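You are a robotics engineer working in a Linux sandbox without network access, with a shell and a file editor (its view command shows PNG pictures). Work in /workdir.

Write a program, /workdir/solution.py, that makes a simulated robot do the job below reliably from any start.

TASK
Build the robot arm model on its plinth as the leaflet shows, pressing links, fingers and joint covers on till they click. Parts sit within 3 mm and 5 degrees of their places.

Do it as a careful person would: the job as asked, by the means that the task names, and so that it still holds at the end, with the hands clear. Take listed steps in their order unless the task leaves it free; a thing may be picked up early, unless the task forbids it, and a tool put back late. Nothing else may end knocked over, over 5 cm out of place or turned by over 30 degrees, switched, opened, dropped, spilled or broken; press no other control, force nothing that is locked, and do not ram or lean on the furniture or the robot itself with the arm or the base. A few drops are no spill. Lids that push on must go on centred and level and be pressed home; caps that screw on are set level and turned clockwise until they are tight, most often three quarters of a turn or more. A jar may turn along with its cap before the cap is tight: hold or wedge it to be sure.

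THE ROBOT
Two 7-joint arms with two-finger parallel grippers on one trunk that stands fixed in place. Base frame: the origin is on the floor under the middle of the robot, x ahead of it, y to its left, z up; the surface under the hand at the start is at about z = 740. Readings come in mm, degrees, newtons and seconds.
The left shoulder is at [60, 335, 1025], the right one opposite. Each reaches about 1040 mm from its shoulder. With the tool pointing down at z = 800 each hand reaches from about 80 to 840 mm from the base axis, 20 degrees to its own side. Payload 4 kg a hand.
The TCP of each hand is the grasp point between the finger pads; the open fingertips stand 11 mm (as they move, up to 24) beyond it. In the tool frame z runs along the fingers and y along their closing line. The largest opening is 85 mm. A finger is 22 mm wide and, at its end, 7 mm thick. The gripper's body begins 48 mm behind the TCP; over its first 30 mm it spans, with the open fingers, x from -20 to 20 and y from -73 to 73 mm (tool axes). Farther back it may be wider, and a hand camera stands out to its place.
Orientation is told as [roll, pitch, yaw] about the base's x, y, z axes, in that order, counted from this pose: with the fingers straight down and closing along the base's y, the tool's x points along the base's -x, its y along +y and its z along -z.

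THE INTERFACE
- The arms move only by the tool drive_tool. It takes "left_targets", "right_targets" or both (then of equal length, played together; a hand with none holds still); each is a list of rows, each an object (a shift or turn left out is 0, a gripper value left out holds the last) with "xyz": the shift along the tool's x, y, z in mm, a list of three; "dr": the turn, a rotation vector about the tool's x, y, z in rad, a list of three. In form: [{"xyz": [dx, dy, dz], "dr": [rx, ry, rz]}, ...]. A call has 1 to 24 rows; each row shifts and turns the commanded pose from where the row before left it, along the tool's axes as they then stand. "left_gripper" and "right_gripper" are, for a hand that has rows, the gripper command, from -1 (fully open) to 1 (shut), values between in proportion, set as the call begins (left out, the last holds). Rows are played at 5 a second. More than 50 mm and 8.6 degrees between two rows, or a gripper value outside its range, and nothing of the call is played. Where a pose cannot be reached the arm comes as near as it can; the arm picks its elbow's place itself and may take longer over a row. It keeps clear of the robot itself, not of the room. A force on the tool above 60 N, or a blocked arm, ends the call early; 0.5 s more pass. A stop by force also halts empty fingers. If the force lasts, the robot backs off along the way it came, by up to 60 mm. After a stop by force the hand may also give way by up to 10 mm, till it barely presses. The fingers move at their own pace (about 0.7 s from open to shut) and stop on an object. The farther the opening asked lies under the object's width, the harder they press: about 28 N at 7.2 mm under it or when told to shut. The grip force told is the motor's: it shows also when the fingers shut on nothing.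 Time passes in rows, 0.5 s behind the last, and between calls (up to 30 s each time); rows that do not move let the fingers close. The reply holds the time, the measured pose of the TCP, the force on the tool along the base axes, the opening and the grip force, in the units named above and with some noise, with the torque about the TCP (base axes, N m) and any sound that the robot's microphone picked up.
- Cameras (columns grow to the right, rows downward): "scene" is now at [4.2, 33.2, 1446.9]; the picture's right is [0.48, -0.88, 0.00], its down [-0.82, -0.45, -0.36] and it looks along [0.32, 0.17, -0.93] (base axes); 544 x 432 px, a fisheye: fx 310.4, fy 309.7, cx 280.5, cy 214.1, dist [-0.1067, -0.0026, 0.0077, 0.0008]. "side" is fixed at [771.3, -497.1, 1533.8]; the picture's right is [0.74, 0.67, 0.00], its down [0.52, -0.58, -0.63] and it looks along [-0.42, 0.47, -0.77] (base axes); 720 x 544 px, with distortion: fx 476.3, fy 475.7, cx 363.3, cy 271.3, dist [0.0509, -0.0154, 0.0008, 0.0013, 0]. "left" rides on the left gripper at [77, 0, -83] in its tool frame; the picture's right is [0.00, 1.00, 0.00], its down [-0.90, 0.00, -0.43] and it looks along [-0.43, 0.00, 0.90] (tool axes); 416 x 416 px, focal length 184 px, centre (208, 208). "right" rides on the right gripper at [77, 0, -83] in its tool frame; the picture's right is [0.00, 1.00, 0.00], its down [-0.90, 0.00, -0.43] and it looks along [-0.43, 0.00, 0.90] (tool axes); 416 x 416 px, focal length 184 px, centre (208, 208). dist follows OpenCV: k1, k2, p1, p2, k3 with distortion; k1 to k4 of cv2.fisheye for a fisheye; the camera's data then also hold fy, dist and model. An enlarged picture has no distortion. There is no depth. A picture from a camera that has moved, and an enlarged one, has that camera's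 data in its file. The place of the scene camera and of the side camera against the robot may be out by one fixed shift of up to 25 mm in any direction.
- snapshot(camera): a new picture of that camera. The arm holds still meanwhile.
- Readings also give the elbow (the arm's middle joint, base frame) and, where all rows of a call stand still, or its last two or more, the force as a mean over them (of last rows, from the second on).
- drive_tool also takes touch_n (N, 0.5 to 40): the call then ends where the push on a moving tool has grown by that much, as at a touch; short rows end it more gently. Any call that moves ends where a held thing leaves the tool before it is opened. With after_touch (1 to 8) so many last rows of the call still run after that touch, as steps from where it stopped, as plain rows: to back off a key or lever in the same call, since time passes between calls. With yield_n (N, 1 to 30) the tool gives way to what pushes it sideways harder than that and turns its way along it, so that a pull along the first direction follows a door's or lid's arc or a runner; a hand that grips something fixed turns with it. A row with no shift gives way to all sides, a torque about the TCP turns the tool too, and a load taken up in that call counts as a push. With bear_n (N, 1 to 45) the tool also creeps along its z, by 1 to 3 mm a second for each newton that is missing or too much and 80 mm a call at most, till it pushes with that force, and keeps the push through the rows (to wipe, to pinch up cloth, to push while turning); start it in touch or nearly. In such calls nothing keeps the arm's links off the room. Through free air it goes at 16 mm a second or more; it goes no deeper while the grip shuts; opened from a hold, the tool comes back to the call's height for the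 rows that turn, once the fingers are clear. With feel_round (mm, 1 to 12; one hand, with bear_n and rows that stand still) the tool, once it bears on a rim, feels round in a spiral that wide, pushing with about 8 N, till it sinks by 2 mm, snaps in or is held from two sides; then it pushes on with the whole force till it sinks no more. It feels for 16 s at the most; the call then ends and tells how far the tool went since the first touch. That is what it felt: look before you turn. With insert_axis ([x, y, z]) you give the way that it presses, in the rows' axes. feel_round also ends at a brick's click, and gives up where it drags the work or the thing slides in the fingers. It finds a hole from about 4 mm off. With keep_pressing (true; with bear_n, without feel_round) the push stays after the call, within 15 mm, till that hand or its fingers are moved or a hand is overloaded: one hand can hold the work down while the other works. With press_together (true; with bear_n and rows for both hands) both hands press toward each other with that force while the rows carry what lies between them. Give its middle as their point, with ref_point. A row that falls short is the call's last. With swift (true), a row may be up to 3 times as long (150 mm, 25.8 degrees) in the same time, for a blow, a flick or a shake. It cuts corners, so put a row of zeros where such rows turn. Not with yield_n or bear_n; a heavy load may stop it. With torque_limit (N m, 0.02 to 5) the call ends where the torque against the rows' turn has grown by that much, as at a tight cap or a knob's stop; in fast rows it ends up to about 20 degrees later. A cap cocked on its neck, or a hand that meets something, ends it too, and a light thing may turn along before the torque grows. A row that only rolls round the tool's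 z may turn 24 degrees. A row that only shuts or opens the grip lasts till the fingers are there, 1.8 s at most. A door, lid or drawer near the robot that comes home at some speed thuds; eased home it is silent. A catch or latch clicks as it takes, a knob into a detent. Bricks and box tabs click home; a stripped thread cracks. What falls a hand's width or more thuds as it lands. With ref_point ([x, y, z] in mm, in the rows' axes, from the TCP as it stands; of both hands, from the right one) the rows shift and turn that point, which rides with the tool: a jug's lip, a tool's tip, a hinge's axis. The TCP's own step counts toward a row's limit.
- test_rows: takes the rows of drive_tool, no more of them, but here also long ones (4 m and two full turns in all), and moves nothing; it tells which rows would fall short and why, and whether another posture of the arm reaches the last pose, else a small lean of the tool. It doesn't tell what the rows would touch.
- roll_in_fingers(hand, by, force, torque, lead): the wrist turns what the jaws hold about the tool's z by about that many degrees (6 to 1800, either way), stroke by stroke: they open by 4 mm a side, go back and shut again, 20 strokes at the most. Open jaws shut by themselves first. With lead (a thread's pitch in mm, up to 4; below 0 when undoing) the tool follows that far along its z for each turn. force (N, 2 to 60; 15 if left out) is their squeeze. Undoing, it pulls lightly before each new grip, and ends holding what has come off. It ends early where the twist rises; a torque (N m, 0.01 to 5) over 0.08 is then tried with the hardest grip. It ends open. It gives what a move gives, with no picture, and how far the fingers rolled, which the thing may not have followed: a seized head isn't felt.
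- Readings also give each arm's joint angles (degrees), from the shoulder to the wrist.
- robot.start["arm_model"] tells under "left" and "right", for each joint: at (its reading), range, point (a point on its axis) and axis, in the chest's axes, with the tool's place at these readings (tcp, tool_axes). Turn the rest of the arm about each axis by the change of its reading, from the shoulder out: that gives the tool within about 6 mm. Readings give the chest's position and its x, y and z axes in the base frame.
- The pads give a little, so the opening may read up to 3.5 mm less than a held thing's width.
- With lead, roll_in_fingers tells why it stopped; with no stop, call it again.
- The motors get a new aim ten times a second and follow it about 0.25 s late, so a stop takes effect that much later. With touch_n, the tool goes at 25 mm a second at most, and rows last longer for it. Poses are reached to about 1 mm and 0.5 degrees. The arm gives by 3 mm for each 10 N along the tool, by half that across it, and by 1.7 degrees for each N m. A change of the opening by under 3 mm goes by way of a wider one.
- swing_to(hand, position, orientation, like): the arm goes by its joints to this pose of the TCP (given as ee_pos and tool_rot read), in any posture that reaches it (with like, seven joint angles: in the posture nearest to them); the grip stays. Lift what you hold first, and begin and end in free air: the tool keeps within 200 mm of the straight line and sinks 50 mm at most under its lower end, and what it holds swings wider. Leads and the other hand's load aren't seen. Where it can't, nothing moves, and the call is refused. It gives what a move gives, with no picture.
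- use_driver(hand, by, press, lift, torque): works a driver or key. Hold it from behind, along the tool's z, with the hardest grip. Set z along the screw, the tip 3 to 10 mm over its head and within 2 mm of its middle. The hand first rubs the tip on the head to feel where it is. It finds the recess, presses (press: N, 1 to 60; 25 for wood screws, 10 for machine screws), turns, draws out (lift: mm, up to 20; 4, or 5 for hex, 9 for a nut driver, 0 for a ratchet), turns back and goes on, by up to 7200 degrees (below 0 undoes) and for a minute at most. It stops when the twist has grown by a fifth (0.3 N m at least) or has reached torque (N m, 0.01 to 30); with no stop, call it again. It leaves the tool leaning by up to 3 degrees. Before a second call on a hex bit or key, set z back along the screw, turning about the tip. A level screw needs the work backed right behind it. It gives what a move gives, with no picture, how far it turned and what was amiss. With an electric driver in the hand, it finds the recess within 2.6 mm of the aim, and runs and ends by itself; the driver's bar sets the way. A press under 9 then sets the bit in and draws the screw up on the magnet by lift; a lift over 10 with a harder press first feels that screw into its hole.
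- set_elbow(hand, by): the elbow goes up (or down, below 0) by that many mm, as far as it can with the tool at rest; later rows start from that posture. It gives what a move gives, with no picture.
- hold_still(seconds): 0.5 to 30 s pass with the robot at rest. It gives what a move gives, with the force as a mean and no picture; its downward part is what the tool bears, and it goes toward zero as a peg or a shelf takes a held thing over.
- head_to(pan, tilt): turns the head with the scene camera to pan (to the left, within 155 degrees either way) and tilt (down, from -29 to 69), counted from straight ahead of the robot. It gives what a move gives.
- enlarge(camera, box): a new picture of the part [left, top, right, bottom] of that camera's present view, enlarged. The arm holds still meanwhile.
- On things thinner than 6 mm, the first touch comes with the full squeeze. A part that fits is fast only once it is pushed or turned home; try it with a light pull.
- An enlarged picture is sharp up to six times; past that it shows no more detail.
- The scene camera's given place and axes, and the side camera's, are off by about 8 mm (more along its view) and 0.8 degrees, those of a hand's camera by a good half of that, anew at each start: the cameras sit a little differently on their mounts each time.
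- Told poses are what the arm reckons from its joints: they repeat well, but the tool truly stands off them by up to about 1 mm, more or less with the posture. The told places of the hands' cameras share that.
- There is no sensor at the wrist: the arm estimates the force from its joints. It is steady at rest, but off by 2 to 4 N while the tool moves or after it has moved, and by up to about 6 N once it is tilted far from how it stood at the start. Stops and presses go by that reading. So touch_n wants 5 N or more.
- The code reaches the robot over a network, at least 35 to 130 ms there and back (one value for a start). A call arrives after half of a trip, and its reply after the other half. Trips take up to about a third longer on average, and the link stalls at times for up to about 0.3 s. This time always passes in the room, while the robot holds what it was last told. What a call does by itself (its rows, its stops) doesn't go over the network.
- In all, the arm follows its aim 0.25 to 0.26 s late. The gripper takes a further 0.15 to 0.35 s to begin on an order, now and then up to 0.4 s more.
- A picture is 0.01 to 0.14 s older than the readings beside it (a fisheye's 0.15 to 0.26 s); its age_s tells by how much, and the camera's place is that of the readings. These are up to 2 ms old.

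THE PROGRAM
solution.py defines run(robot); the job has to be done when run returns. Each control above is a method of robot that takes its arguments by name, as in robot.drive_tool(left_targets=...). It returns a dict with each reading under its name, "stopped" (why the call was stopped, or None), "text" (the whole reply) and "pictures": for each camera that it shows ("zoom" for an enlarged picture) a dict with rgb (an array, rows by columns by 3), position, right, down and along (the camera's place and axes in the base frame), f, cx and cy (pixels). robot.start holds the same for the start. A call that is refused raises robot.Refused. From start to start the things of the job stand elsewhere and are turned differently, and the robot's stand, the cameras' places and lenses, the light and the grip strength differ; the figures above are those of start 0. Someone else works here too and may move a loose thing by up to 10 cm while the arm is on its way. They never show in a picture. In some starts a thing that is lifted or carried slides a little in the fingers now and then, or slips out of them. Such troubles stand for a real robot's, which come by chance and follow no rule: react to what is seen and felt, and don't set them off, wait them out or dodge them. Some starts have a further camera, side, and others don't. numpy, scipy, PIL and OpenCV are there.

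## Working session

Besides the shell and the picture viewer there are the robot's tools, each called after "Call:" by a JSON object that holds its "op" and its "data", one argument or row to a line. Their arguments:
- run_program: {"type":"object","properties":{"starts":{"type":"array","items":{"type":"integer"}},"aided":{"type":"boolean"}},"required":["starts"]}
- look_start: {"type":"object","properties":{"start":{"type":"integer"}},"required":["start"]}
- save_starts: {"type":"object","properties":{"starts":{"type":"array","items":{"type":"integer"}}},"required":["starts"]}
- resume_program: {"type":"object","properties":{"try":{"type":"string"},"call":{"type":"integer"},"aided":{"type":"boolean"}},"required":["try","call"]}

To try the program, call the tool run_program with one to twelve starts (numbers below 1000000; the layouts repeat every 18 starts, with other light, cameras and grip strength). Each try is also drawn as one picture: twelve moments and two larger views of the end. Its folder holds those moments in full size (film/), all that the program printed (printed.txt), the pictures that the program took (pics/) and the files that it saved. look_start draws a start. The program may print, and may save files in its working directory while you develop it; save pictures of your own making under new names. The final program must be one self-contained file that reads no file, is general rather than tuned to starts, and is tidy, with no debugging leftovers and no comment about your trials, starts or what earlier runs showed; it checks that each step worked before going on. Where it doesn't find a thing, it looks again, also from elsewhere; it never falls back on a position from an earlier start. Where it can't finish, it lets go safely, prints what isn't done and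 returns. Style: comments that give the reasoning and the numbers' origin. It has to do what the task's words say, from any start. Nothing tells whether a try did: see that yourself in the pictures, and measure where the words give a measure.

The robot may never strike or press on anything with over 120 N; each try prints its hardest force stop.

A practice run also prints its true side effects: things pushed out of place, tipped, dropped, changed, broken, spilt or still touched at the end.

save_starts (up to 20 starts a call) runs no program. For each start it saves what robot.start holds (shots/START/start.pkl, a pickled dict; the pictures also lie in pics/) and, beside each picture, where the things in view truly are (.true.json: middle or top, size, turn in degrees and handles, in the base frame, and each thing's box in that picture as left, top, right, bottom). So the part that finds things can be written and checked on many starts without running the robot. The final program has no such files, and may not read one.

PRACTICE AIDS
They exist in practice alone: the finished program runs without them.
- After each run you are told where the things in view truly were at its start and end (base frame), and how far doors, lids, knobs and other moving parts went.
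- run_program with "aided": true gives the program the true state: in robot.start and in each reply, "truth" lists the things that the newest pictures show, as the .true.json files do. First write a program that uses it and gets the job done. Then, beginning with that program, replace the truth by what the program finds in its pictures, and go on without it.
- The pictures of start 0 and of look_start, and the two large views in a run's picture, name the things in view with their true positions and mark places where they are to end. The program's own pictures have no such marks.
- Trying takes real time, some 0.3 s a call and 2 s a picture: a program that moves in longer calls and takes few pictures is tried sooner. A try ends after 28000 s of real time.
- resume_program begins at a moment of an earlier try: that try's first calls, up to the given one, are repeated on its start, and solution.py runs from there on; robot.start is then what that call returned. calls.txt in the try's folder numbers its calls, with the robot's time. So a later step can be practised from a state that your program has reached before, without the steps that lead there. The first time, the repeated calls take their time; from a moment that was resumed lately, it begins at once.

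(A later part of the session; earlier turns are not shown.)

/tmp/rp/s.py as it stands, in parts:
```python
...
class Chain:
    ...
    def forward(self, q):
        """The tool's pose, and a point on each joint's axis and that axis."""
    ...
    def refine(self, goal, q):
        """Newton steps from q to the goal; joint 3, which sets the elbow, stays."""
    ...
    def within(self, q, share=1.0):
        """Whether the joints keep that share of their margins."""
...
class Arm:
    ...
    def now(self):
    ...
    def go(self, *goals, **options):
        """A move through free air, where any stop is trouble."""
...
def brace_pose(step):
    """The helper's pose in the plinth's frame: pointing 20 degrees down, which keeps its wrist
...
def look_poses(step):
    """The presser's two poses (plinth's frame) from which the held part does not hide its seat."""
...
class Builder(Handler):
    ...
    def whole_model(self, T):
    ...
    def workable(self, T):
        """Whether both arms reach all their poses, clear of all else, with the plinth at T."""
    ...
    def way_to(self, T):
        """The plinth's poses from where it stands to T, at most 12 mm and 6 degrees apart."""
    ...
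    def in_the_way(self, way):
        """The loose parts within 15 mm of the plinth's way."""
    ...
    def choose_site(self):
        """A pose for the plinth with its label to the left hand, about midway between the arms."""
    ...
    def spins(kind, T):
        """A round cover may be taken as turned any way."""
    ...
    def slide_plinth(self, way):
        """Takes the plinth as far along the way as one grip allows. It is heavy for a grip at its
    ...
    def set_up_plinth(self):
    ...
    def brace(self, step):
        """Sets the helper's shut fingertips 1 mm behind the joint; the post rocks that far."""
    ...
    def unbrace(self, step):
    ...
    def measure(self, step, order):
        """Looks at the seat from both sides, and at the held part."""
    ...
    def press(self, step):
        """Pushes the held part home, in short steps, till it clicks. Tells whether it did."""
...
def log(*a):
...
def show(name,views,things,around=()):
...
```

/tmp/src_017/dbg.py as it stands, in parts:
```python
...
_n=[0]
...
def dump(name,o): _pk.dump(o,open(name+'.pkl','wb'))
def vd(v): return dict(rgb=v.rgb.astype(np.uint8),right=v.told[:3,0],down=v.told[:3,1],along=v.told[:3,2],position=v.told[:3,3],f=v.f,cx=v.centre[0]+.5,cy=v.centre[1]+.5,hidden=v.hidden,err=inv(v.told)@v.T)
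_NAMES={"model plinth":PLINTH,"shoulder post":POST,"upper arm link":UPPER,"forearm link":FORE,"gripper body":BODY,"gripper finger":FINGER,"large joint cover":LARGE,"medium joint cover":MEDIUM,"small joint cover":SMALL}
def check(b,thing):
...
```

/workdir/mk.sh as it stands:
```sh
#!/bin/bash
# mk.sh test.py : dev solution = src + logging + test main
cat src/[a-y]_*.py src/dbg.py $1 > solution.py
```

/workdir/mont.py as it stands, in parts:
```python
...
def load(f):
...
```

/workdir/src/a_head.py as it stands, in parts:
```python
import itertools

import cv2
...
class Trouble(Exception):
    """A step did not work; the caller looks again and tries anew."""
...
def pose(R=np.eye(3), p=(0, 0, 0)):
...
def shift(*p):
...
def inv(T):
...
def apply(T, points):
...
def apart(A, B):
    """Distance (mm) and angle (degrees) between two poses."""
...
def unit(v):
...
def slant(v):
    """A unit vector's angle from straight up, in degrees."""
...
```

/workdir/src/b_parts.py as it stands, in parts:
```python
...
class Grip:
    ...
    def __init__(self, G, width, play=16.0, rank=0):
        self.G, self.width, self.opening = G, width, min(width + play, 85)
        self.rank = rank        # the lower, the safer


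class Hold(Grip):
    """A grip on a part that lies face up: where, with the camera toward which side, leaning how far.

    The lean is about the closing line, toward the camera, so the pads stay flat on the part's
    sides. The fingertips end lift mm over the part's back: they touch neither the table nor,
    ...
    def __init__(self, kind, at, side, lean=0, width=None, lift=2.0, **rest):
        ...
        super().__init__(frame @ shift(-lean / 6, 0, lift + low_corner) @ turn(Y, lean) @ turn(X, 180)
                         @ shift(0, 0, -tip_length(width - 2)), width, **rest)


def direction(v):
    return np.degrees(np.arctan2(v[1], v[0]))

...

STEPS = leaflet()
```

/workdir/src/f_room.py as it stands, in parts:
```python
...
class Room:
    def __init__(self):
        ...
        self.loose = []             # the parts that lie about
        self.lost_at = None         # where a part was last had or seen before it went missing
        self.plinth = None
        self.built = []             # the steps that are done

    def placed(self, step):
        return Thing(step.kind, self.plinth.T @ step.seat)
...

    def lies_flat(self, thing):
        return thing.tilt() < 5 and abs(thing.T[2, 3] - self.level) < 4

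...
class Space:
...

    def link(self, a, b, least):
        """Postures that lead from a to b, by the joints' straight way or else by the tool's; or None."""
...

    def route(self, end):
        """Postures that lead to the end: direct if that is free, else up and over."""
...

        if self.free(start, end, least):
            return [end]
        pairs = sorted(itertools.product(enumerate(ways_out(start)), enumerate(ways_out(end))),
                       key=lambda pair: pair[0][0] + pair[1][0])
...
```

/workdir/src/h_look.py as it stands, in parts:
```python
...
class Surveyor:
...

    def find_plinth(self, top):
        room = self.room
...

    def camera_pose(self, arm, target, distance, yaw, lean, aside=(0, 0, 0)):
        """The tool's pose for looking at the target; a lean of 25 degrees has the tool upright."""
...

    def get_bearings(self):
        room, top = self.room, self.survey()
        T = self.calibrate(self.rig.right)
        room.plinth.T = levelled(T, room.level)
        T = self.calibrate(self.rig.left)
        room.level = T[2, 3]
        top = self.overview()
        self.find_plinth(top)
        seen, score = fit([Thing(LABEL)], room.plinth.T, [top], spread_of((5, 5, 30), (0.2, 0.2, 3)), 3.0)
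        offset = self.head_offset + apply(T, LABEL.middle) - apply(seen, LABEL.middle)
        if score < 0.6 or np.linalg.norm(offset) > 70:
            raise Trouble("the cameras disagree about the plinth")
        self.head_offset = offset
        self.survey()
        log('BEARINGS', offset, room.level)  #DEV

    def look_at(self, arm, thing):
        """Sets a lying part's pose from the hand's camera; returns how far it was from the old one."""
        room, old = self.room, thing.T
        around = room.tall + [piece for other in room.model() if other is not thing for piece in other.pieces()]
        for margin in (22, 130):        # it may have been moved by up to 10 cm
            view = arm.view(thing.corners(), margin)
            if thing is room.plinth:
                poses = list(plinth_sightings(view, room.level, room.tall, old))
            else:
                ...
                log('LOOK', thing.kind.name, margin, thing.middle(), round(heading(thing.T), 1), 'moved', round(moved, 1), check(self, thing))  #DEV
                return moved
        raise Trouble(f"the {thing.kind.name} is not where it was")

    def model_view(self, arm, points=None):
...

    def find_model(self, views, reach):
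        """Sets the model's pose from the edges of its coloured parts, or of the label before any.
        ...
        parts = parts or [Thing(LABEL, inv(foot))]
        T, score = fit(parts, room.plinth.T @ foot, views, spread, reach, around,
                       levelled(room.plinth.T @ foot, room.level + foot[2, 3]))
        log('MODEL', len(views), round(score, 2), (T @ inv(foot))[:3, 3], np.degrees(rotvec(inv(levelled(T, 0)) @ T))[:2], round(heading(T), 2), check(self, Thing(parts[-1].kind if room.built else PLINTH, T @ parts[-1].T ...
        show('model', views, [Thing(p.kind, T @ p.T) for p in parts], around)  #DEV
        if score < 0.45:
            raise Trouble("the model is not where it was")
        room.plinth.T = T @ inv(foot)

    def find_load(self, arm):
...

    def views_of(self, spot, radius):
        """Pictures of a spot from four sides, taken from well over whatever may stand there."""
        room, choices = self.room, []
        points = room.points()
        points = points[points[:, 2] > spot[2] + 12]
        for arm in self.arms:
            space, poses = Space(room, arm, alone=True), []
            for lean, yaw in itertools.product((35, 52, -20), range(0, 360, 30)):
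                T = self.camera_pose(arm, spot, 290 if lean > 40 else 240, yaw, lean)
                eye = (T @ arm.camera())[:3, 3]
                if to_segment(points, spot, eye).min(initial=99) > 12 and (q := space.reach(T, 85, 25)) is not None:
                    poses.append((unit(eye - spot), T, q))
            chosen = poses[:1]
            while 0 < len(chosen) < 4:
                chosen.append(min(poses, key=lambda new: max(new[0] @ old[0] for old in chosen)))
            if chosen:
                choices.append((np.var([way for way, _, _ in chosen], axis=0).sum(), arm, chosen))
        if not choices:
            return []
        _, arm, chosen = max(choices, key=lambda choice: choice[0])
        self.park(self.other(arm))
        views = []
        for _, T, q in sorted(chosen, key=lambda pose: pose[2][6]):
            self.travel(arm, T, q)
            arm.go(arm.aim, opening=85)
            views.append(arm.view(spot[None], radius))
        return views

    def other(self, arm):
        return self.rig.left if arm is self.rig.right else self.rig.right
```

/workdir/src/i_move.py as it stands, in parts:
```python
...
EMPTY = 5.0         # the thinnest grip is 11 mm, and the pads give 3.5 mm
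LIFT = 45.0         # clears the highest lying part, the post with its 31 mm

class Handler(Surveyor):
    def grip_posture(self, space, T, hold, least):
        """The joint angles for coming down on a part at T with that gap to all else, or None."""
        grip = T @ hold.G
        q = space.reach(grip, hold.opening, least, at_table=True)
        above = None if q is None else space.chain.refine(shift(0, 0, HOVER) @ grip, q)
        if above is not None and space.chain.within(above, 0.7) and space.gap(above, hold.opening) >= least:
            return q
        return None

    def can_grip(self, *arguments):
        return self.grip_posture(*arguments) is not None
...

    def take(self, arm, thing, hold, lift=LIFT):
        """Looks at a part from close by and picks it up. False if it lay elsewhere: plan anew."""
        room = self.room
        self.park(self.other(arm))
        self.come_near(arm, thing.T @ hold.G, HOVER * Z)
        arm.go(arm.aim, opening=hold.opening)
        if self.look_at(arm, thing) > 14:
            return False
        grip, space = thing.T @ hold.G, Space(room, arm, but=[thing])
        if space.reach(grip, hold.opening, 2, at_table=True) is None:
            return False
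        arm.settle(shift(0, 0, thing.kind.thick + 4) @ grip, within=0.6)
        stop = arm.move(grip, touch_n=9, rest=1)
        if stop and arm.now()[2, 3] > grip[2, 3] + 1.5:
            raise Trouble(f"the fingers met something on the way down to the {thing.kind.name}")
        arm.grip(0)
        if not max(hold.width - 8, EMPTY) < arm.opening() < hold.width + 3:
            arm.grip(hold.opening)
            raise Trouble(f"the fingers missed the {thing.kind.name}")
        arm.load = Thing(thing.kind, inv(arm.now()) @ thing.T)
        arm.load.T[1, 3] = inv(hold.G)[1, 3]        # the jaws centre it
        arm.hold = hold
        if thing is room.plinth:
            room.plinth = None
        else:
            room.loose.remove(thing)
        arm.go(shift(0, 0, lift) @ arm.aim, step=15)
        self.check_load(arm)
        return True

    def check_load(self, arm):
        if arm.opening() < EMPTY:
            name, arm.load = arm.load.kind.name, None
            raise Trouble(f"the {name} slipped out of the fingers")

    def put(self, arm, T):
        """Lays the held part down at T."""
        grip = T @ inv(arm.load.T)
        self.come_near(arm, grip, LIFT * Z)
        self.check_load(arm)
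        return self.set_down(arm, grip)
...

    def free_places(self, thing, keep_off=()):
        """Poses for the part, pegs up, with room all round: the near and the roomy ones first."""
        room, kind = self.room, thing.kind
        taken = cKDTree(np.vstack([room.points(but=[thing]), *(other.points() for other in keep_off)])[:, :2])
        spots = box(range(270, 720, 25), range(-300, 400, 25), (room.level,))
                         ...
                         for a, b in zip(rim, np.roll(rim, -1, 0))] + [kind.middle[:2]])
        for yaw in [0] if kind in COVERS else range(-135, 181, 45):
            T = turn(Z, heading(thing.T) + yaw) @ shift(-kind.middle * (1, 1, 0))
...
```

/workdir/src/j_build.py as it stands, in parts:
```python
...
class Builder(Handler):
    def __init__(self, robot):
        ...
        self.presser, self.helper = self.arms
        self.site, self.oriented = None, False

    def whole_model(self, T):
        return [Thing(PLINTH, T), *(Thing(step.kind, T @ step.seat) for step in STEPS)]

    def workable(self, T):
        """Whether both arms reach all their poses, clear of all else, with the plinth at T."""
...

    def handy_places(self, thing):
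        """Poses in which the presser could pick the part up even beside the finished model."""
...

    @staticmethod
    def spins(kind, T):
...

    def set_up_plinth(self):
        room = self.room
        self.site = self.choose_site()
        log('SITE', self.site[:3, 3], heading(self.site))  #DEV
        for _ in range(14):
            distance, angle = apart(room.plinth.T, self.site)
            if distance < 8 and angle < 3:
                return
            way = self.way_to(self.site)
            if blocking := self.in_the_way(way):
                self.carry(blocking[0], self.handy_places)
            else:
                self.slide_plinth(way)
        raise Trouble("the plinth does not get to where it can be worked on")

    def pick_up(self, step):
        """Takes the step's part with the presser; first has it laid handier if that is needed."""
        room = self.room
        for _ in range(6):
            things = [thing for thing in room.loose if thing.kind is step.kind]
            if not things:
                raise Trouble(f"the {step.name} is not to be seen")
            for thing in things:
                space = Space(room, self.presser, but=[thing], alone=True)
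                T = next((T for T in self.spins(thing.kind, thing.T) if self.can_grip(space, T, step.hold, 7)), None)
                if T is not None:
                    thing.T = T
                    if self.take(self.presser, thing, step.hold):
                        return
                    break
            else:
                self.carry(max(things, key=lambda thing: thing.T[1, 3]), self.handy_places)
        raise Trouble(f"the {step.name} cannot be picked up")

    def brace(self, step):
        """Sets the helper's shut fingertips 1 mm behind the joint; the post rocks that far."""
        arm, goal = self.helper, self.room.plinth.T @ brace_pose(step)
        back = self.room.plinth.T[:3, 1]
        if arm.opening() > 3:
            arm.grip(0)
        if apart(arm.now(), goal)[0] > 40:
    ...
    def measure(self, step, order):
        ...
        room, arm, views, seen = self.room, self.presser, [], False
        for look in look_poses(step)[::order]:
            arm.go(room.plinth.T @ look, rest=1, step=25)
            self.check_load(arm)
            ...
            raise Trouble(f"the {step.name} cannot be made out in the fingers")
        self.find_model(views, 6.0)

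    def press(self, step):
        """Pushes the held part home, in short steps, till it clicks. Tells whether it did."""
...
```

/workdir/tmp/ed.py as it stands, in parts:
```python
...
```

```bash
cd /workdir && echo $PYTHONPATH; PYTHONPATH=.:$PYTHONPATH python tmp/t.py 2>&1 | tail -40
```

```text
0.31153225898742676 80
0.68 180 [497.99 273.26 745.72] 729.7641296394285 (np.float64(1.233556464696647), np.float64(2.6947792685299654))
0.67 0 [494.9  273.63 745.7 ] 738.6101009924555 (np.float64(1.3975300543823344), np.float64(1.4299812335737305))
0.68 180 [497.98 273.26 745.72] 729.78151747729 (np.float64(2.051283289118006), np.float64(19.263526988337706))
0.7 0 [494.89 273.63 745.72] 738.60488303471 (np.float64(3.0908053239568707), np.float64(21.019717278516815))
0.38 147 [498.03 272.82 744.68] 726.3229216608953 (np.float64(4.780366260177529), np.float64(5.077279989850706))
0.45 38 [495.97 273.07 743.01] 725.725960750299 (np.float64(2.5581027185107907), np.float64(7.164006626855678))
0.9357140064239502 {'name': 'forearm link', 'centre': [494.0, 274.0, 752.0], 'size': [144.0, 58.0, 23.0], 'yaw': -108.0, 'tilt': 0, 'foot_top_z': [740.0, 763.0]}
shoulder post 180 40 [(75, 7), (90, 15)] 0.0
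shoulder post 90 42 [(0, 8), (30, 20), (45, 26), (60, 30), (75, 36), (90, 38)] 0.1
shoulder post 90 24 [(45, 24), (60, 24), (75, 24), (90, 24)] 0.0
upper arm 180 106 [(75, 9), (90, 31)] 0.1
upper arm 90 86 [(0, 10), (30, 26), (45, 58), (60, 62), (75, 74), (90, 84)] 0.1
upper arm 90 34 [(45, 34), (60, 34), (75, 34), (90, 34)] 0.1
forearm 180 108 [(75, 7), (90, 28)] 0.1
forearm 90 40 [(45, 39), (60, 39), (75, 39), (90, 39)] 0.1
forearm 90 78 [(30, 26), (45, 54), (60, 58), (75, 66), (90, 76)] 0.1
gripper body 180 84 [(75, 4), (90, 21)] 0.1
gripper body 90 42 [(0, 2), (30, 14), (45, 20), (60, 24), (75, 30), (90, 34)] 0.1
gripper body 90 40 [(0, 6), (30, 17), (45, 23), (60, 27), (75, 33), (90, 37)] 0.1
finger 180 168 [(75, 10), (90, 47)] 0.1
finger 90 160 [(30, 52), (45, 108), (60, 123), (75, 139), (90, 152)] 0.1
finger 90 78 [(30, 14), (45, 42), (60, 52), (75, 64), (90, 68)] 0.1
large cover 180 252 [(90, 61)] 0.2
large cover 90 128 [(30, 33), (45, 89), (60, 104), (75, 113), (90, 116)] 0.1
large cover 90 122 [(30, 33), (45, 87), (60, 102), (75, 111), (90, 115)] 0.1
medium cover 180 252 [(90, 61)] 0.2
medium cover 90 104 [(30, 20), (45, 76), (60, 83), (75, 88), (90, 92)] 0.1
medium cover 90 98 [(30, 20), (45, 74), (60, 81), (75, 86), (90, 90)] 0.1
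small cover 180 252 [(90, 49)] 0.2
small cover 90 88 [(30, 14), (45, 24), (60, 65), (75, 70), (90, 74)] 0.1
small cover 90 82 [(30, 14), (45, 24), (60, 63), (75, 68), (90, 72)] 0.1
```

```bash
cd /workdir && cat tmp/slips.py; python tmp/slips.py 2>&1 | cut -c1-200 | tail -50
```

```text
import sys,pickle,glob,numpy as np
from scipy.spatial.transform import Rotation
for r in sys.argv[1:]:
    recs=[]
    with open(r+'/rec.pkl','rb') as f:
        while True:
            try: c,a,x=pickle.load(f)
            except EOFError: break
            if isinstance(x,dict) and 'left_grip_width' in x: x['pictures']=list(x['pictures']); recs.append((c,a,x))
    held={'left':None,'right':None}; n=0
    for i,(c,a,x) in enumerate(recs):
        for h in held:
            w=x[h+'_grip_width']
            if a.get(h+'_gripper')==1 and w>5: held[h]=(x['time'],w,x[h+'_ee_pos']); n+=1
            elif held[h] and ('left the tool' in (x.get('stopped') or '') or w<3):
                t,w0,p=held[h]; R=Rotation.from_euler('xyz',x[h+'_tool_rot'],degrees=True).as_matrix()
                print(r[5:],'#',i,h,'grip',n,'w',w0,'after %.1f-%.1f s'%(recs[i-1][2]['time']-t,x['time']-t),c,'from',np.round(p),'at',np.round(x[h+'_ee_pos']),'tilt',round(np.degrees(np.arccos(R[2,2]))),'w',w,x[h+'_gripper_force'],x.get('heard'))
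                held[h]=None
            elif h+'_gripper' in a: held[h]=None
```

```bash
cd /workdir && python tmp/slips.py runs/013_start0 runs/014_start1 runs/015_start1 runs/018_start0 runs/018_start1 runs/018_start10 2>&1 | cut -c1-200 | tail -50; tail -12 runs/018_start10/log.txt | cut -c1-220
```

```text
013_start0 # 59 right grip 1 w 19.5 after 0.0-1.4 s drive_tool from [521.  26. 776.] at [520.  26. 822.] tilt 0 w 0.0 22.5 None
014_start1 # 84 left grip 2 w 51.5 after 7.7-12.5 s swing_to from [375.  40. 765.] at [450. 165. 892.] tilt 72 w 0.0 27.3 None
015_start1 # 82 left grip 2 w 51.5 after 0.0-2.3 s drive_tool from [374.  40. 766.] at [374.  40. 811.] tilt 15 w 0.0 27.0 None
015_start1 # 135 left grip 4 w 47.9 after 1.4-4.0 s swing_to from [469. 370. 766.] at [469. 369. 863.] tilt 15 w 0.0 28.3 None
018_start0 # 73 right grip 1 w 51.5 after 0.0-2.3 s drive_tool from [595. -42. 763.] at [595. -42. 808.] tilt 0 w 0.0 18.0 None
018_start0 # 234 left grip 7 w 60.8 after 7.6-11.1 s swing_to from [ 303. -146.  762.] at [306. -11. 952.] tilt 68 w 0.0 20.1 thud
018_start0 # 282 left grip 9 w 17.9 after 0.0-1.4 s drive_tool from [ 360. -298.  766.] at [ 360. -298.  811.] tilt 0 w 0.0 21.8 None
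018_start0 # 334 right grip 11 w 17.9 after 1.4-3.7 s swing_to from [ 691. -245.  769.] at [ 655. -227.  813.] tilt 20 w 0.0 22.6 thud
018_start1 # 256 right grip 7 w 17.9 after 1.1-2.3 s swing_to from [ 629. -182.  766.] at [ 618. -166.  811.] tilt 0 w 0.0 31.4 None
018_start1 # 324 left grip 10 w 26.0 after 7.8-11.8 s swing_to from [ 507. -200.  765.] at [ 489. -113.  928.] tilt 23 w 0.0 29.3 thud
018_start1 # 378 left grip 12 w 31.9 after 1.1-7.0 s swing_to from [408. 204. 766.] at [438. 183. 834.] tilt 20 w 0.0 31.4 None
018_start10 # 159 left grip 4 w 39.5 after 1.4-2.8 s swing_to from [703. 167. 764.] at [703. 166. 809.] tilt 0 w 0.0 26.0 None
018_start10 # 241 right grip 7 w 17.8 after 1.1-3.8 s swing_to from [ 663. -171.  766.] at [ 529. -200.  812.] tilt 0 w 0.0 28.1 None
018_start10 # 317 left grip 11 w 17.8 after 6.3-8.1 s swing_to from [ 531. -204.  766.] at [ 553. -115.  968.] tilt 5 w 0.0 26.0 None
   #418 719.3 swing l 0  [553.1, -115.1, 968.4] [-5.0, 0.5, 13.7] F [1.4, 1.4, 4.3] w 0.0 26.0 q [28, 57, -44, 39, 33, 88, 112] stopped (left hand): the held thing left the tool; the commanded pose is now the measured on
TROUBLE left arm: stopped (left hand): the held thing left the tool; the commanded pose is now the measured one
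   #419 720.5 drive l 1 {'left_gripper': 0.2} [550.7, -118.4, 965.5] [-4.5, 0.8, 13.3] F [0.1, 0.2, -2.0] w 33.9 0.2 q [29, 57, -44, 38, 33, 89, 112]  
   #420 722.1 drive l 5  [550.3, -114.5, 1015.5] [-4.6, 0.8, 13.3] F [0.3, -0.1, -1.6] w 33.9 0.1 q [32, 56, -43, 29, 33, 97, 115]  
   #421 725.0 swing l 0  [592.0, 231.5, 1078.1] [-5.5, 0.8, 47.5] F [0.2, 2.4, 0.5] w 33.9 0.0 q [-13, 35, -44, 61, 21, 87, 108]  
   #422 727.7 swing l 0  [410.1, 465.0, 1059.7] [0.0, 0.0, 90.1] F [0.8, 0.8, -0.3] w 33.9 0.1 q [-55, 13, -43, 92, 9, 78, 101]  
SURVEY [('small cover', 418.0, -232.0), ('large cover', 565.0, -280.0), ('medium cover', 669.0, -272.0)] MISSING ['finger'] 1 1
STEP outer finger
TROUBLE the outer finger is not to be seen
SURVEY [('small cover', 418.0, -232.0), ('large cover', 565.0, -280.0), ('medium cover', 669.0, -272.0)] MISSING ['finger'] 1 1
STEP outer finger
TROUBLE the outer finger is not to be seen
```

```bash
cd /workdir/tmp && cat > e1.py <<'EOF'
from ed import *
sub('b_parts','''        self.rank = rank        # the lower, the safer

''','''        self.rank = rank        # the lower, the safer

    def back(self, T):
        """The way the open hand comes from and leaves by, with the part at T."""
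        return -(T @ self.G)[:3, 2]

''')
sub('b_parts','''                         @ shift(0, 0, -tip_length(width - 2)), width, **rest)
''','''                         @ shift(0, 0, -tip_length(width - 2)), width, **rest)

    def back(self, T):
        return Z
''')
sub('b_parts','''


STEPS = leaflet()
''','''

STEPS = leaflet()

''')

# ---- room
sub('f_room','''        self.lost_at = None         # where a part was last had or seen before it went missing
''','''        self.lost_at = np.zeros(3)  # where a part was last had or seen before it went missing
''')
sub('f_room','''    def lies_flat(self, thing):''','''    def add(self, thing):
        if thing.kind is PLINTH:
            self.plinth = thing
        else:
            self.loose.append(thing)

    def forget(self, thing):
        self.lost_at = thing.middle()
        if thing is self.plinth:
            self.plinth = None
        else:
            self.loose.remove(thing)

    def lies_flat(self, thing):''')
between('f_room','    def link(self','    def route(self','''    def link(self, a, b, least, bow=0):
        """Postures that lead from a to b, or None: by the joints' straight way, or else by the
        tool's, which may bow so many mm toward the robot."""
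        if self.free(a, b, least):
            return [b]
        start, end = (self.chain.forward(q)[0][:3, 3] for q in (a, b))
        way = [a]
        for share in (0.25, 0.5, 0.75):
            q = a + (b - a) * share
            place = start + (end - start) * share - 4 * share * (1 - share) * bow * X
            q = self.chain.refine(pose(self.chain.forward(q)[0][:3, :3], place), q)
            if q is None or not self.chain.within(q, 0.5) or not self.free(way[-1], q, least):
                return None
            way.append(q)
        return way[1:] + [b] if self.free(way[-1], b, least) else None

''')
sub('f_room','''        if self.free(start, end, least):
            return [end]
        pairs''','''        # A load is rather taken round the model than over it.
        for bow in (0, 70, 140, 210) if self.arm.load else (0,):
            if way := self.link(start, end, least, bow):
                return way
        pairs''')

# ---- surveyor
between('h_look','    def find_plinth(self','    def camera_pose(self','''    def views_all_over(self):
        """The head's view of the table; then the hands' views of it, from the likeliest place on."""
        room = self.room
        yield self.overview()
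        spots = box((300, 490, 680), (-380, -190, 0, 190, 380), (room.level,))
        for spot in sorted([room.lost_at, *spots], key=lambda spot: np.linalg.norm(spot - room.lost_at)):
            spot = np.r_[spot[:2], room.level]
            for arm in self.arms[::1 if spot[1] > 0 else -1] if room.inside(spot) > 0 else ():
                space = Space(room, arm, alone=True)
                poses = (self.camera_pose(arm, spot, 380, yaw, lean) for lean in (8, 30) for yaw in range(0, 360, 45))
                T = next((T for T in poses if space.reach(T, 85, 35) is not None), None)
                if T is not None:
                    yield self.view_from(arm, T, spot, 170)
                    break

    def view_from(self, arm, T, spot, radius):
        self.park(self.other(arm))
        self.travel(arm, T)
        arm.go(arm.aim, opening=85)
        return arm.view(spot[None], radius)

    def find_plinth(self, views):
        """Finds the plinth by its label. A pose known from close by stands if the views agree with it."""
        room = self.room
        around = room.tall + [piece for thing in room.model()[1:] for piece in thing.pieces()]
        for view in views:
            for T in plinth_sightings(view, room.level, around, room.plinth.T if room.built else None):
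                if not room.plinth or np.any(np.greater(apart(T, room.plinth.T), (5, 4))):
                    room.plinth = Thing(PLINTH, levelled(T, room.level))
                return
        if not room.built:      # the model may hide its own label
            raise Trouble("the plinth is not to be seen")

    def survey(self, top):
        """Finds the parts in the head's view, as they were laid out: flat and face up."""
        room = self.room
        room.loose = []
        for _, thing in sightings(top, KINDS, room.level, room.tall + room.pieces()):
            if thing.kind in room.missing() and room.inside(thing.middle()) > 0:
                room.loose.append(thing)
        room.low = low_things(top, room.level, room.tall + room.pieces())
        log('SURVEY', [(t.kind.name[:6], *t.middle()[:2].round().tolist()) for t in room.loose], 'MISSING', [k.name for k in room.missing()], len(room.tall), len(room.low))  #DEV

''')
between('h_look','    def get_bearings(self','    def look_at(self','''    def get_bearings(self):
        """Maps the room, and brings the three cameras to agree about the plinth."""
        room, top = self.room, self.overview()
        room.outline, room.plinth = table_outline(top, room.level), None
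        self.map_tall_things()
        self.find_plinth(itertools.chain([top], self.views_all_over()))
        self.survey(top)
        room.plinth.T = levelled(self.calibrate(self.rig.right), room.level)
        room.plinth.T = self.calibrate(self.rig.left)
        room.level = room.plinth.T[2, 3]
        top = self.overview()
        for T in plinth_sightings(top, room.level, room.tall, room.plinth.T):
            T, score = fit([Thing(LABEL)], T, [top], spread_of((5, 5, 30), (0.2, 0.2, 3)), 3.0)
            offset = self.head_offset + apply(room.plinth.T, LABEL.middle) - apply(T, LABEL.middle)
            if score > 0.6 and np.linalg.norm(offset) < 70:
                self.head_offset, top.T = offset, shift(offset) @ top.told
                break
        else:
            raise Trouble("the cameras disagree about the plinth")
        room.outline = table_outline(top, room.level)
        self.survey(top)
        log('BEARINGS', offset, room.level)  #DEV

''')
sub('h_look','''                return moved
        raise Trouble(f"the {thing.kind.name} is not where it was")''','''                return moved
        room.forget(thing)
        raise Trouble(f"the {thing.kind.name} is not where it was")''')
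between('h_look','    def views_of(self','    def other(self','''    def views_of(self, spot, radius):
        """Pictures of a spot from four sides, taken from well over whatever may stand there."""
        room, choices = self.room, []
        points = room.points()
        points = points[(points[:, 2] > spot[2] + 12) & (np.linalg.norm(points - spot, axis=1) > 25)]
        for arm in self.arms:
            space, poses = Space(room, arm, alone=True), []
            for lean, yaw in itertools.product((35, 52, -20), range(0, 360, 30)):
                T = self.camera_pose(arm, spot, 290 if lean > 40 else 240, yaw, lean)
                eye = (T @ arm.camera())[:3, 3]
                if to_segment(points, spot, eye).min(initial=99) > 12 and (q := space.reach(T, 85, 25)) is not None:
                    poses.append((unit(eye - spot), T, q))
            chosen = poses[:1]
            while 0 < len(chosen) < min(4, len(poses)):
                chosen.append(min(poses, key=lambda new: max(new[0] @ old[0] for old in chosen)))
            if chosen:
                choices.append((np.var([way for way, _, _ in chosen], axis=0).sum(), arm, chosen))
        _, arm, chosen = max(choices, key=lambda choice: choice[0], default=(0, None, []))
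        return [self.view_from(arm, T, spot, radius) for _, T, _ in sorted(chosen, key=lambda pose: pose[2][6])]

    def examine(self, spot, colour):
        """Looks closely at a spot for a missing part of that colour, and notes how it lies."""
        room = self.room
        kinds = [kind for kind in KINDS if kind.colour == colour and kind in room.missing()]
        spot = np.r_[spot[:2], room.floor(spot) + 12]
        views = self.views_of(spot, max(kind.radius for kind in kinds) + 40)
        thing = identify(views, kinds, spot, room) if len(views) > 1 else None
        examined(self, views, kinds, spot, thing)  #DEV
        if thing:
            if room.lies_flat(thing):
                thing.T = levelled(thing.T, room.level)
            room.loose.append(thing)

    def suspect_spots(self, colour):
        """Where a missing part of that colour may be, the likeliest places first."""
        room, tried = self.room, []
        for n, view in enumerate(self.views_all_over()):
            spots = list(stray_spots(view, colour, room))
            if colour == "grey" and n == 1:     # no wide view shows a cover on the plinth, which is as dark
                spots += list(apply(room.plinth.T, box((-38, 38), (-28, 28), (0,))))
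            log('STRAYS', colour, n, [s[:2].round().tolist() for s in spots])  #DEV
            for spot in sorted(spots, key=lambda spot: np.linalg.norm(spot - room.lost_at))[:6]:
                if all(np.linalg.norm((spot - other)[:2]) > 15 for other in tried):
                    tried.append(spot)
                    yield spot

    def search(self):
        """Looks for the missing parts till they are found, or the whole table has been seen."""
        for colour in sorted({kind.colour for kind in self.room.missing()}):
            for spot in self.suspect_spots(colour):
                self.examine(spot, colour)
                if all(kind.colour != colour for kind in self.room.missing()):
                    break

''')

# ---- handler
between('i_move','    def grip_posture(self','    def can_grip(self','''    def grip_posture(self, space, T, hold, least):
        """The joint angles for coming down on a part at T with that gap to all else, or None."""
        grip = T @ hold.G
        q = space.reach(grip, hold.opening, least, at_table=True)
        above = None if q is None else space.chain.refine(shift(HOVER * hold.back(T)) @ grip, q)
        if above is not None and space.chain.within(above, 0.7) and space.gap(above, hold.opening) >= least:
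            return q
        return None

''')
between('i_move','    def take(self','    def free_places(self','''    def take(self, arm, thing, hold, lift=LIFT):
        """Picks a part up, after a last look if it lies flat. False if it lay elsewhere: plan anew."""
        room, name, back = self.room, thing.kind.name, hold.back(thing.T)
        self.park(self.other(arm))
        self.come_near(arm, thing.T @ hold.G, HOVER * back)
        arm.go(arm.aim, opening=hold.opening)
        if room.lies_flat(thing) and self.look_at(arm, thing) > 14:
            return False
        grip = thing.T @ hold.G
        if Space(room, arm, but=[thing]).reach(grip, hold.opening, 1.5, at_table=True) is None:
            return False
        room.forget(thing)      # if anything goes wrong from here on, it has to be found again
        arm.settle(shift(back * (thing.kind.thick + 4 if room.lies_flat(thing) else 35)) @ grip, within=0.6)
        if arm.move(grip, touch_n=9, rest=1) and apart(arm.now(), grip)[0] > 2.5:
            raise Trouble(f"the fingers met something on the way down to the {name}")
        arm.grip(0)
        if not max(hold.width - 8, EMPTY) < arm.opening() < hold.width + 4:
            arm.grip(hold.opening)
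            raise Trouble(f"the fingers missed the {name}")
        arm.load, arm.hold = Thing(thing.kind, inv(arm.now()) @ thing.T), hold
        arm.load.T[1, 3] = inv(hold.G)[1, 3]        # the jaws centre it
        arm.go(shift(0, 0, lift) @ arm.aim, step=15)
        self.check_load(arm)
        return True

    def check_load(self, arm):
        if arm.opening() < EMPTY:
            raise Trouble(f"the {arm.load.kind.name} slipped out of the fingers")

    def put(self, arm, T):
        """Lays the held part down at T."""
        grip = T @ inv(arm.load.T)
        self.come_near(arm, grip, LIFT * Z)
        self.check_load(arm)
        self.set_down(arm, grip)

    def set_down(self, arm, grip):
        """Lowers the held part till it touches, lets go, and looks how it has come to lie."""
        room = self.room
        arm.move(grip, touch_n=9, rest=1)
        self.check_load(arm)
        thing = Thing(arm.load.kind, arm.now() @ arm.load.T)
        arm.grip(arm.hold.opening)
        arm.load, room.lost_at = None, thing.middle()
        arm.go(shift(HOVER * arm.hold.back(thing.T)) @ arm.aim, step=10 if thing.tilt() > 8 else 20)
        if thing.tilt() > 8:
            self.examine(thing.middle(), thing.kind.colour)
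        else:
            thing.T = levelled(thing.T, room.level)
            room.add(thing)
            self.look_at(arm, thing)

    def plan_carry(self, thing, places):
        """An arm, a hold and a place, or None: as early a place as can be, with little turn of the wrist."""
        spaces = [Space(self.room, arm, but=[thing], alone=True) for arm in self.arms]
        for least in (10, 3):
            for _, holds in itertools.groupby(carrying_holds(thing.kind), lambda hold: abs(hold.lean)):
                picks = [(space, hold, q) for hold in holds for space in spaces
                         if (q := self.grip_posture(space, thing.T, hold, least)) is not None]
                for T in itertools.islice(places(thing), 300) if picks else ():
                    ways = [(np.abs(q - end).max() + 100 * hold.rank, space.arm, hold) for space, hold, q in picks
                            if (end := self.grip_posture(space, T, hold, 8)) is not None]
                    if ways:
                        return *min(ways, key=lambda way: way[0])[1:], T
        return None

    def plan_turn(self, thing, places, tilts=(0, 25, 45, 60, 70, 76, 82, 90, 135, 180)):
        """An arm, a grip and a pose, or None: the part is set down as nearly face up as the hand can
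        lean. Let go so, it drops on its back, or it stands on edge and the next grip does the rest."""
        room, kind = self.room, thing.kind
        spaces = [Space(room, arm, but=[thing], alone=True) for arm in self.arms]
        picks = [(space, grip, q) for grip in pinches(thing) for space in spaces
                 if (q := self.grip_posture(space, thing.T, grip, 2.5)) is not None]
        for tilt in tilts:
            options = []
            for space, grip, q in picks:
                lying = tipped(kind, grip, tilt)
                low = undersides(lying @ grip.G, grip.opening)
                drop = max(0, 2 - low[:2].min(), 6 - low[2:].min())
                leans = [slant(-(T @ grip.G)[:3, 2]) for T in (thing.T, lying)]
                if drop < 6 and leans[1] < STEEPEST:
                    tight = 10 - min(space.gap(q, grip.opening, at_table=True), 10)
                    cost = max(leans) + 8 * grip.rank + 2 * drop + 2 * tight
                    options.append((cost, space, grip, shift(0, 0, drop) @ lying))
            for _, space, grip, lying in sorted(options, key=lambda option: option[0])[:8]:
                for T in itertools.islice(places(thing), 80):
                    if self.can_grip(space, T @ lying, grip, 10):
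                        return space.arm, grip, T @ lying
        return None

    def carry(self, thing, places):
        """Moves a part toward lying flat at one of places(thing). False if no hand can do that."""
        plan = self.plan_carry(thing, places) if self.room.lies_flat(thing) else None
        plan = plan or self.plan_turn(thing, self.free_places)
        if plan:
            arm, hold, T = plan
            log('CARRY', thing.kind.name, arm.name, type(hold).__name__, 'w', round(hold.width), 'lean', round(slant(-(thing.T @ hold.G)[:3, 2])), round(slant(-(T @ hold.G)[:3, 2])), 'tilt', round(thing.tilt()), round(slant(T[:3, 2])), thing.middle(), '->', apply(T, thing.kind.middle))  #DEV
            if self.take(arm, thing, hold):
                self.put(arm, T)
        return bool(plan)

    def tidy(self):
        """Finds the missing parts and lays the fallen ones flat, as far as that can be done."""
        room = self.room
        for _ in range(8):
            self.search()
            if not any(self.carry(thing, self.free_places) for thing in room.loose if not room.lies_flat(thing)):
                return

''')
sub('i_move','''        for yaw in [0] if kind in COVERS else range(-135, 181, 45):''','''        for yaw in [0] if kind in COVERS and room.lies_flat(thing) else range(-135, 181, 45):''')
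sub('i_move','''        taken = cKDTree(np.vstack([room.points(but=[thing]), *(other.points() for other in keep_off)])[:, :2])''','''        taken = cKDTree(np.vstack([room.points(but=[thing]), *(other.points() for other in keep_off)])[:, :2])''')
EOF
python e1.py && cd .. && python -c "import lib"
```

```text
(no output)
```

```bash
cd /workdir/tmp && cat > e1.py <<'EOF'
from ed import *
sub('f_room','''        self.built = []             # the steps that are done
''','''        self.built = []             # the steps that are done
        self.reserved = []          # the things that will stand where the model is built
''')
between('i_move','    def plan_turn(self','    def carry(self','''    def plan_turn(self, thing, tilts=TILTS):
        """An arm, a grip and a pose for a part however it lies, or None."""
        picks = []
        for arm in self.arms:
            space = Space(self.room, arm, but=[thing], alone=True)
            for grip in pinches(thing):
                if (q := self.grip_posture(space, thing.T, grip, 2.5)) is not None:
                    gap = min(space.gap(q, grip.opening, at_table=True), 10)
                    picks.append((slant(grip.back(thing.T)) / 2 + 8 * grip.rank - 2 * gap, space, grip))
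        return self.plan_laying(thing, picks, self.free_places, tilts)

    def plan_laying(self, thing, picks, places, tilts=TILTS):
        """Of these (cost, space, grip), the one that sets the part down as nearly face up as a hand can
        lean. Let go so, it drops on its back, or it stands on edge and the next grip does the rest."""
        poses = list(itertools.islice(places(thing), 80)) if picks else []
        for tilt in tilts:
            options = []
            for cost, space, grip in picks:
                lying = tipped(thing.kind, grip, tilt)
                low, lean = undersides(lying @ grip.G, grip.opening), slant(-(lying @ grip.G)[:3, 2])
                drop = max(0, 1.5 - low[:2].min(), 6 - low[2:].min())
                if drop < 6 and lean < STEEPEST:
                    options.append((cost + lean / 2 + 2 * drop, space, grip, shift(0, 0, drop) @ lying))
            for _, space, grip, lying in sorted(options, key=lambda option: option[0])[:8]:
                for T in poses:
                    if self.can_grip(space, T @ lying, grip, 10):
                        return space.arm, grip, T @ lying
        return None

''')
sub('i_move','plan = plan or self.plan_turn(thing, self.free_places)','plan = plan or self.plan_turn(thing)')
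sub('i_move','''LIFT = 45.0 ''','''TILTS = (0, 25, 45, 60, 70, 76, 82, 90, 135, 180)       # ways to set a part down, the best first
LIFT = 45.0 ''')
sub('i_move','def free_places(self, thing, keep_off=()):','def free_places(self, thing):')
sub('i_move','for other in keep_off)','for other in room.reserved)')

between('j_build','    def whole_model(self','    def workable(self','')
between('j_build','    def handy_places(self','    @staticmethod','''    def reserve(self, way):
        """Keeps the plinth's way free, and the room for the finished model at its end."""
        self.room.reserved = [*(Thing(step.kind, way[-1] @ step.seat) for step in STEPS),
                              *(Thing(PLINTH, T) for T in way[::-2])]

    def handy_places(self, thing):
        """Poses in which the presser could pick the part up even beside the finished model."""
        step = next(step for step in STEPS if step.kind is thing.kind)
        space = Space(self.room, self.presser, but=[thing], more=self.room.reserved, alone=True)
        for T in self.free_places(thing):
            if any(self.can_grip(space, spun, step.hold, 16) for spun in self.spins(thing.kind, T)):
                yield T

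''')
between('j_build','    def set_up_plinth(self','    def brace(self','''    def set_up_plinth(self):
        room, site = self.room, self.choose_site()
        log('SITE', site[:3, 3], heading(site))  #DEV
        for _ in range(20):
            distance, angle = apart(room.plinth.T, site)
            if distance < 8 and angle < 3:
                return self.reserve([room.plinth.T])
            way = self.way_to(site)
            self.reserve(way)
            if not (blocking := self.in_the_way(way)):
                self.slide_plinth(way)
            elif not any(self.carry(thing, self.handy_places) for thing in blocking):
                break
        raise Trouble("the plinth does not get to where it can be worked on")

    def shut_in(self, thing):
        """Whether the model, as it will stand when the part is needed, keeps the hands off it."""
        room = self.room
        last = max(k for k, step in enumerate(STEPS) if step.kind is thing.kind)
        holds = [hold for hold in carrying_holds(thing.kind) if abs(hold.lean) <= 20 and hold.width > 17]

        def open_with(model):
            spaces = [Space(room, arm, but=room.loose, more=model, alone=True) for arm in self.arms]
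            return any(self.can_grip(space, thing.T, hold, 10) for hold in holds for space in spaces)

        return not open_with(room.reserved[:last]) and open_with([])

    def clear_site(self):
        for _ in STEPS:
            if not any(self.carry(thing, self.handy_places) for thing in self.room.loose if self.shut_in(thing)):
                return

    def pick_up(self, step):
        """Takes the step's part with the presser; first has it laid handier if that is needed."""
        room = self.room
        for _ in range(8):
            things = sorted((thing for thing in room.loose if thing.kind is step.kind), key=lambda t: -t.T[1, 3])
            if not things:
                raise Trouble(f"the {step.name} is not to be seen")
            for thing in filter(room.lies_flat, things):
                space = Space(room, self.presser, but=[thing], alone=True)
                T = next((T for T in self.spins(thing.kind, thing.T) if self.can_grip(space, T, step.hold, 7)), None)
                if T is not None:
                    thing.T = T
                    if self.take(self.presser, thing, step.hold):
                        return
                    break
            else:
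                if not any(self.carry(thing, self.handy_places) for thing in things):
                    break
        raise Trouble(f"the {step.name} cannot be picked up")

''')
between('j_build','    def press(self',None,'''    def press(self, step, seated):
        """Pushes the tool toward the pose at which the part is home, in short steps.

        Returns "click", or "firm" if it came to a stop there in silence, or else None.
        """
        room, arm = self.room, self.presser
        way = room.plinth.T[:3, :3] @ step.way
        before = shift(-way * (step.depth + 3)) @ seated
        arm.go(shift(-way * 15) @ before, step=25)
        arm.settle(before, step=8)
        start, idle = arm.aim, arm.force()
        self.rig.heard = ""
        for depth in [step.depth / 2 + 3, *np.arange(step.depth + 2, step.depth + 16, 1.5)]:
            stop = arm.move(shift(way * depth) @ start, step=2, rest=2)
            push, short = (idle - arm.force()) @ way, (seated[:3, 3] - arm.now()[:3, 3]) @ way
            log('PRESS', round(depth - step.depth - 3, 1), 'short', round(short, 1), 'push', round(push, 1), self.rig.heard.split(), 'side', apply(inv(seated), arm.now()[:3, 3]))  #DEV
            # A click takes 1 to 6 N; more than that, short of the seat, means a miss.
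            if stop or "snap" in self.rig.heard or push > (14 if short < 2 and step.host else 8):
                break
        if "snap" in self.rig.heard or (abs(short) < 3.5 and push > 8):
            arm.move(shift(way * min(depth, step.depth + 3)) @ start, step=2)
            return "click" if "snap" in self.rig.heard else "firm"
        arm.move(start, step=3, touch_n=12)
        return None

    def let_go(self, step):
        arm = self.presser
        arm.grip(step.hold.width + 9)
        arm.load = None
        arm.go(arm.aim @ shift(0, 0, -20), step=8)
        self.unbrace(step)
        arm.go(arm.aim @ shift(0, 0, -50), step=20, rest=1)

    def seen_home(self, step):
        """Whether the presser's camera shows the part at its seat, within the task's 3 mm and 5 degrees."""
        room = self.room
        view = self.model_view(self.presser, np.vstack([thing.corners() for thing in room.model()[1:]]))
        self.find_model([view], 6.0)
        thing = room.placed(step)
        T, score = fit([Thing(step.kind)], thing.T, [self.model_view(self.presser, thing.corners())],
                       spread_of(2, 3), 3.0)
        distance, angle = apart(T, thing.T)
        log('HOME', step.name, round(score, 2), round(distance, 1), round(angle, 1))  #DEV
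        return score > 0.4 and distance < 3 and angle < 5

    def push_home(self, step):
        """Presses on the part with the shut fingertips, which tells by feel if it is there."""
        kind, arm = step.kind, self.presser
        front = kind.thick + sum(length for x, y, _, length in kind.pegs if (x, y) == (0, 0))
        tips = Hold(kind, (0, 0), step.hold.side, step.hold.lean, width=2, lift=front)
        arm.grip(0)
        self.brace(step)
        felt = self.press(step, self.room.plinth.T @ step.seat @ tips.G)
        arm.go(arm.aim @ shift(0, 0, -20), step=8)
        self.unbrace(step)
        arm.go(arm.aim @ shift(0, 0, -50), step=20)
        return felt

    def build(self, step):
        room, arm = self.room, self.presser
        self.pick_up(step)
        seated = room.plinth.T @ step.seat @ step.hold.G
        self.come_near(arm, seated, (room.plinth.T @ look_poses(step)[0] - seated)[:3, 3])
        for order in (1, -1, 1):
            self.measure(step, order)
            self.brace(step)
            felt = self.press(step, room.plinth.T @ step.seat @ inv(arm.load.T))
            if felt or arm.opening() < EMPTY:
                break
            self.unbrace(step)
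        else:
            raise Trouble(f"the {step.name} does not go home")
        room.lost_at = arm.now()[:3, 3]
        self.let_go(step)
        room.built.append(step)
        # The post only stands in its hole. Any other part needs a click, or else a second push.
        seen = self.seen_home(step)
        if not (seen if step.host is None else (felt == "click" and seen) or self.push_home(step)):
            room.built.remove(step)
            raise Trouble(f"the {step.name} is not in its place")

    def work(self):
        """Does what is left of the job."""
        room = self.room
        if self.oriented:
            self.recover()
            self.find_plinth(self.views_all_over())
        else:
            self.get_bearings()
            self.oriented = True
        self.tidy()
        if not room.built:
            self.set_up_plinth()
            self.clear_site()
        for step in STEPS[len(room.built):]:
            log('STEP', step.name)  #DEV
            self.build(step)
        self.park(*self.arms)

    def recover(self):
        """After trouble: draws the hands back, and lays down what they still hold."""
        room = self.room
        for arm in self.arms:
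            arm.aim = arm.now()
            if arm.load and arm.opening() < EMPTY:
                arm.load, room.lost_at = None, arm.aim[:3, 3]
            elif arm.load and arm.load.kind is PLINTH:
                arm.grip(arm.hold.opening)
                arm.load = None
            space, back = Space(room, arm), arm.aim @ shift(0, 0, -60)
            q = arm.chain.refine(back, arm.joints())
            if arm.aim[2, 3] < room.level + 230 and q is not None and (
                    space.gap(q, arm.opening()) > min(space.gap(arm.joints(), arm.opening()) - 3, 10)):
                arm.move(back, touch_n=15)
        for arm in filter(lambda arm: arm.load, self.arms):
            thing, picks = Thing(arm.load.kind, arm.now() @ arm.load.T), [(0, Space(room, arm, alone=True), arm.hold)]
            plan = self.plan_laying(thing, picks, self.handy_places) or self.plan_laying(thing, picks, self.free_places)
            if not plan:
                raise Trouble(f"there is no place to lay the {thing.kind.name} down")
            self.park(self.other(arm))
            self.put(arm, plan[2])

    def give_up(self):
        """Lets go of whatever is held, on the table, and takes the hands away."""
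        try:
            self.recover()
        except (Trouble, self.rig.robot.Refused):
            for arm in filter(lambda arm: arm.load, self.arms):
                arm.move(shift(0, 0, self.room.level - arm.now()[2, 3]) @ arm.now(), touch_n=8)
                arm.grip(arm.hold.opening)
                arm.load = None
                arm.move(arm.aim @ shift(0, 0, -60), touch_n=15)
        with contextlib.suppress(Trouble, self.rig.robot.Refused):
            self.park(*self.arms)


def run(robot):
    builder = Builder(robot)
    troubles = collections.Counter()        # by the number of steps that were done
    while max(troubles.values(), default=0) < 8:
        try:
            builder.work()
            print("The model is built.")
            return
        except Exception as trouble:        # whatever it was, the way on is to look again
            troubles[len(builder.room.built)] += 1
            print(f"Starting anew after {len(builder.room.built)} parts: {trouble}")
    builder.give_up()
    print("Not done:", ", ".join(step.name for step in STEPS[len(builder.room.built):]) or "clearing the hands")
''')
sub('j_build','self.site, self.oriented = None, False','self.oriented = False')
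sub('j_build','''        arm, goal = self.helper, self.room.plinth.T @ brace_pose(step)
''','''        if not step.backing:
            return
        arm, goal = self.helper, self.room.plinth.T @ brace_pose(step)
''')
sub('j_build','''        for look in look_poses(step)[::order]:
            arm.go''','''        for look in look_poses(step)[::order]:
            arm.go''')
sub('a_head','import itertools\n','import collections\nimport contextlib\nimport itertools\n')
EOF
python e1.py && cd .. && cat >> src/dbg.py <<'EOF'
def examined(b,views,kinds,spot,thing):
    tr=[t for t in getattr(b.rig,'truth',None) or [] if _NAMES.get(t['name']) in kinds and np.linalg.norm(spot-t['centre'])<90]
    log('EXAMINE',spot,len(views),thing and (thing.kind.name,round(thing.tilt()),thing.middle(),'low',round(thing.corners()[:,2].min()-b.room.level,1),check(b,thing)),'' if thing else [(t['name'],t['centre'],t['tilt']) for t in tr])
    dump('ex%d'%_n[0],dict(views=[vd(v) for v in views],kinds=[k.name for k in kinds],truth=tr,spot=spot,room=room_state(b.room),found=thing and (thing.kind.name,thing.T)))
def room_state(r):
    return dict(level=r.level,outline=r.outline,tall=r.tall,low=r.low,loose=[(t.kind.name,t.T) for t in r.loose],plinth=r.plinth and r.plinth.T,built=len(r.built),lost_at=r.lost_at)
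EOF
cat >> lib.py <<'EOF'
def examined(*a): pass
KN={k.name:k for k in (PLINTH,*KINDS)}
def mkroom(d):
    r=Room(); r.level,r.outline,r.tall,r.low,r.lost_at=d['level'],d['outline'],d['tall'],d['low'],d['lost_at']
    r.loose=[Thing(KN[n],T) for n,T in d['loose']]; r.plinth=None if d['plinth'] is None else Thing(PLINTH,d['plinth']); r.built=STEPS[:d['built']]
    return r
EOF
python -c "import lib"; cp -r src /tmp/src_020
```

```text
(no output)
```

```bash
cd /workdir/tmp && cat > e1.py <<'EOF'
from ed import *
between('j_build','    def seen_home(self','    def push_home(self','''    def seen_home(self, step):
        """Whether the presser's camera shows the part at its seat, within the task's 3 mm and 5 degrees."""
        if not self.find_model([self.model_view(self.presser)]):
            return False
        thing = self.room.placed(step)
        view = self.model_view(self.presser, thing.corners())
        T, score = fit([Thing(step.kind)], thing.T, [view], spread_of(2, 3), 3.0)
        distance, angle = apart(T, thing.T)
        log('HOME', step.name, round(score, 2), round(distance, 1), round(angle, 1))  #DEV
        show('home', [view], [Thing(step.kind, T)])  #DEV
        return score > 0.4 and distance < 3 and angle < 5

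''')
sub('j_build','''        self.find_model(views, 6.0)
''','''        if not self.find_model(views):
            raise Trouble("the model is not where it was")
''')
sub('h_look','def find_model(self, views, reach):','def find_model(self, views):')
sub('h_look','''        T, score = fit(parts, room.plinth.T @ foot, views, spread, reach, around,
                       levelled(room.plinth.T @ foot, room.level + foot[2, 3]))
''','''        for reach in (6.0, 14.0):
            T, score = fit(parts, room.plinth.T @ foot, views, spread, reach, around,
                           levelled(room.plinth.T @ foot, room.level + foot[2, 3]))
            if score > 0.6:
                break
''')
sub('h_look','''        if score < 0.45:
            raise Trouble("the model is not where it was")
        room.plinth.T = T @ inv(foot)
''','''        if score > 0.45:
            room.plinth.T = T @ inv(foot)
        return score > 0.45
''')
EOF
python e1.py && cat > x2.py <<'EOF'
def run(robot):
    import traceback
    global B; B=b=Builder(robot); room=b.room
    rng=np.random.default_rng(int(abs(robot.start['left_ee_pos'][0])*10))
    try:
        b.get_bearings(); b.oriented=True
        for kind in (FINGER,COVERS[rng.integers(3)],[POST,UPPER,FORE,BODY][rng.integers(4)],COVERS[rng.integers(3)],[POST,UPPER,FORE,BODY][rng.integers(4)]):
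            try:
                thing=next(t for t in room.loose if t.kind is kind)
                for tilts in ((90,),(180,155,135,120,110,104)):
                    plan=b.plan_turn(thing,tilts)
                    log('TIP',kind.name,tilts,plan and (plan[0].name,round(slant(plan[2][:3,2]))))
                    if not plan: break
                    others=list(room.loose)
                    if b.take(plan[0],thing,plan[1]): b.put(plan[0],plan[2])
                    thing=next((t for t in room.loose if t not in others),None)
                    if not thing: break
                log('TIDY'); b.tidy()
            except Trouble as e:
                log('TROUBLE',e); b.recover(); b.tidy()
    except Exception: print(traceback.format_exc()[-500:])
EOF
cd .. && ./mk.sh tmp/x2.py && python -c "import solution"
```

```text
(no output)
```

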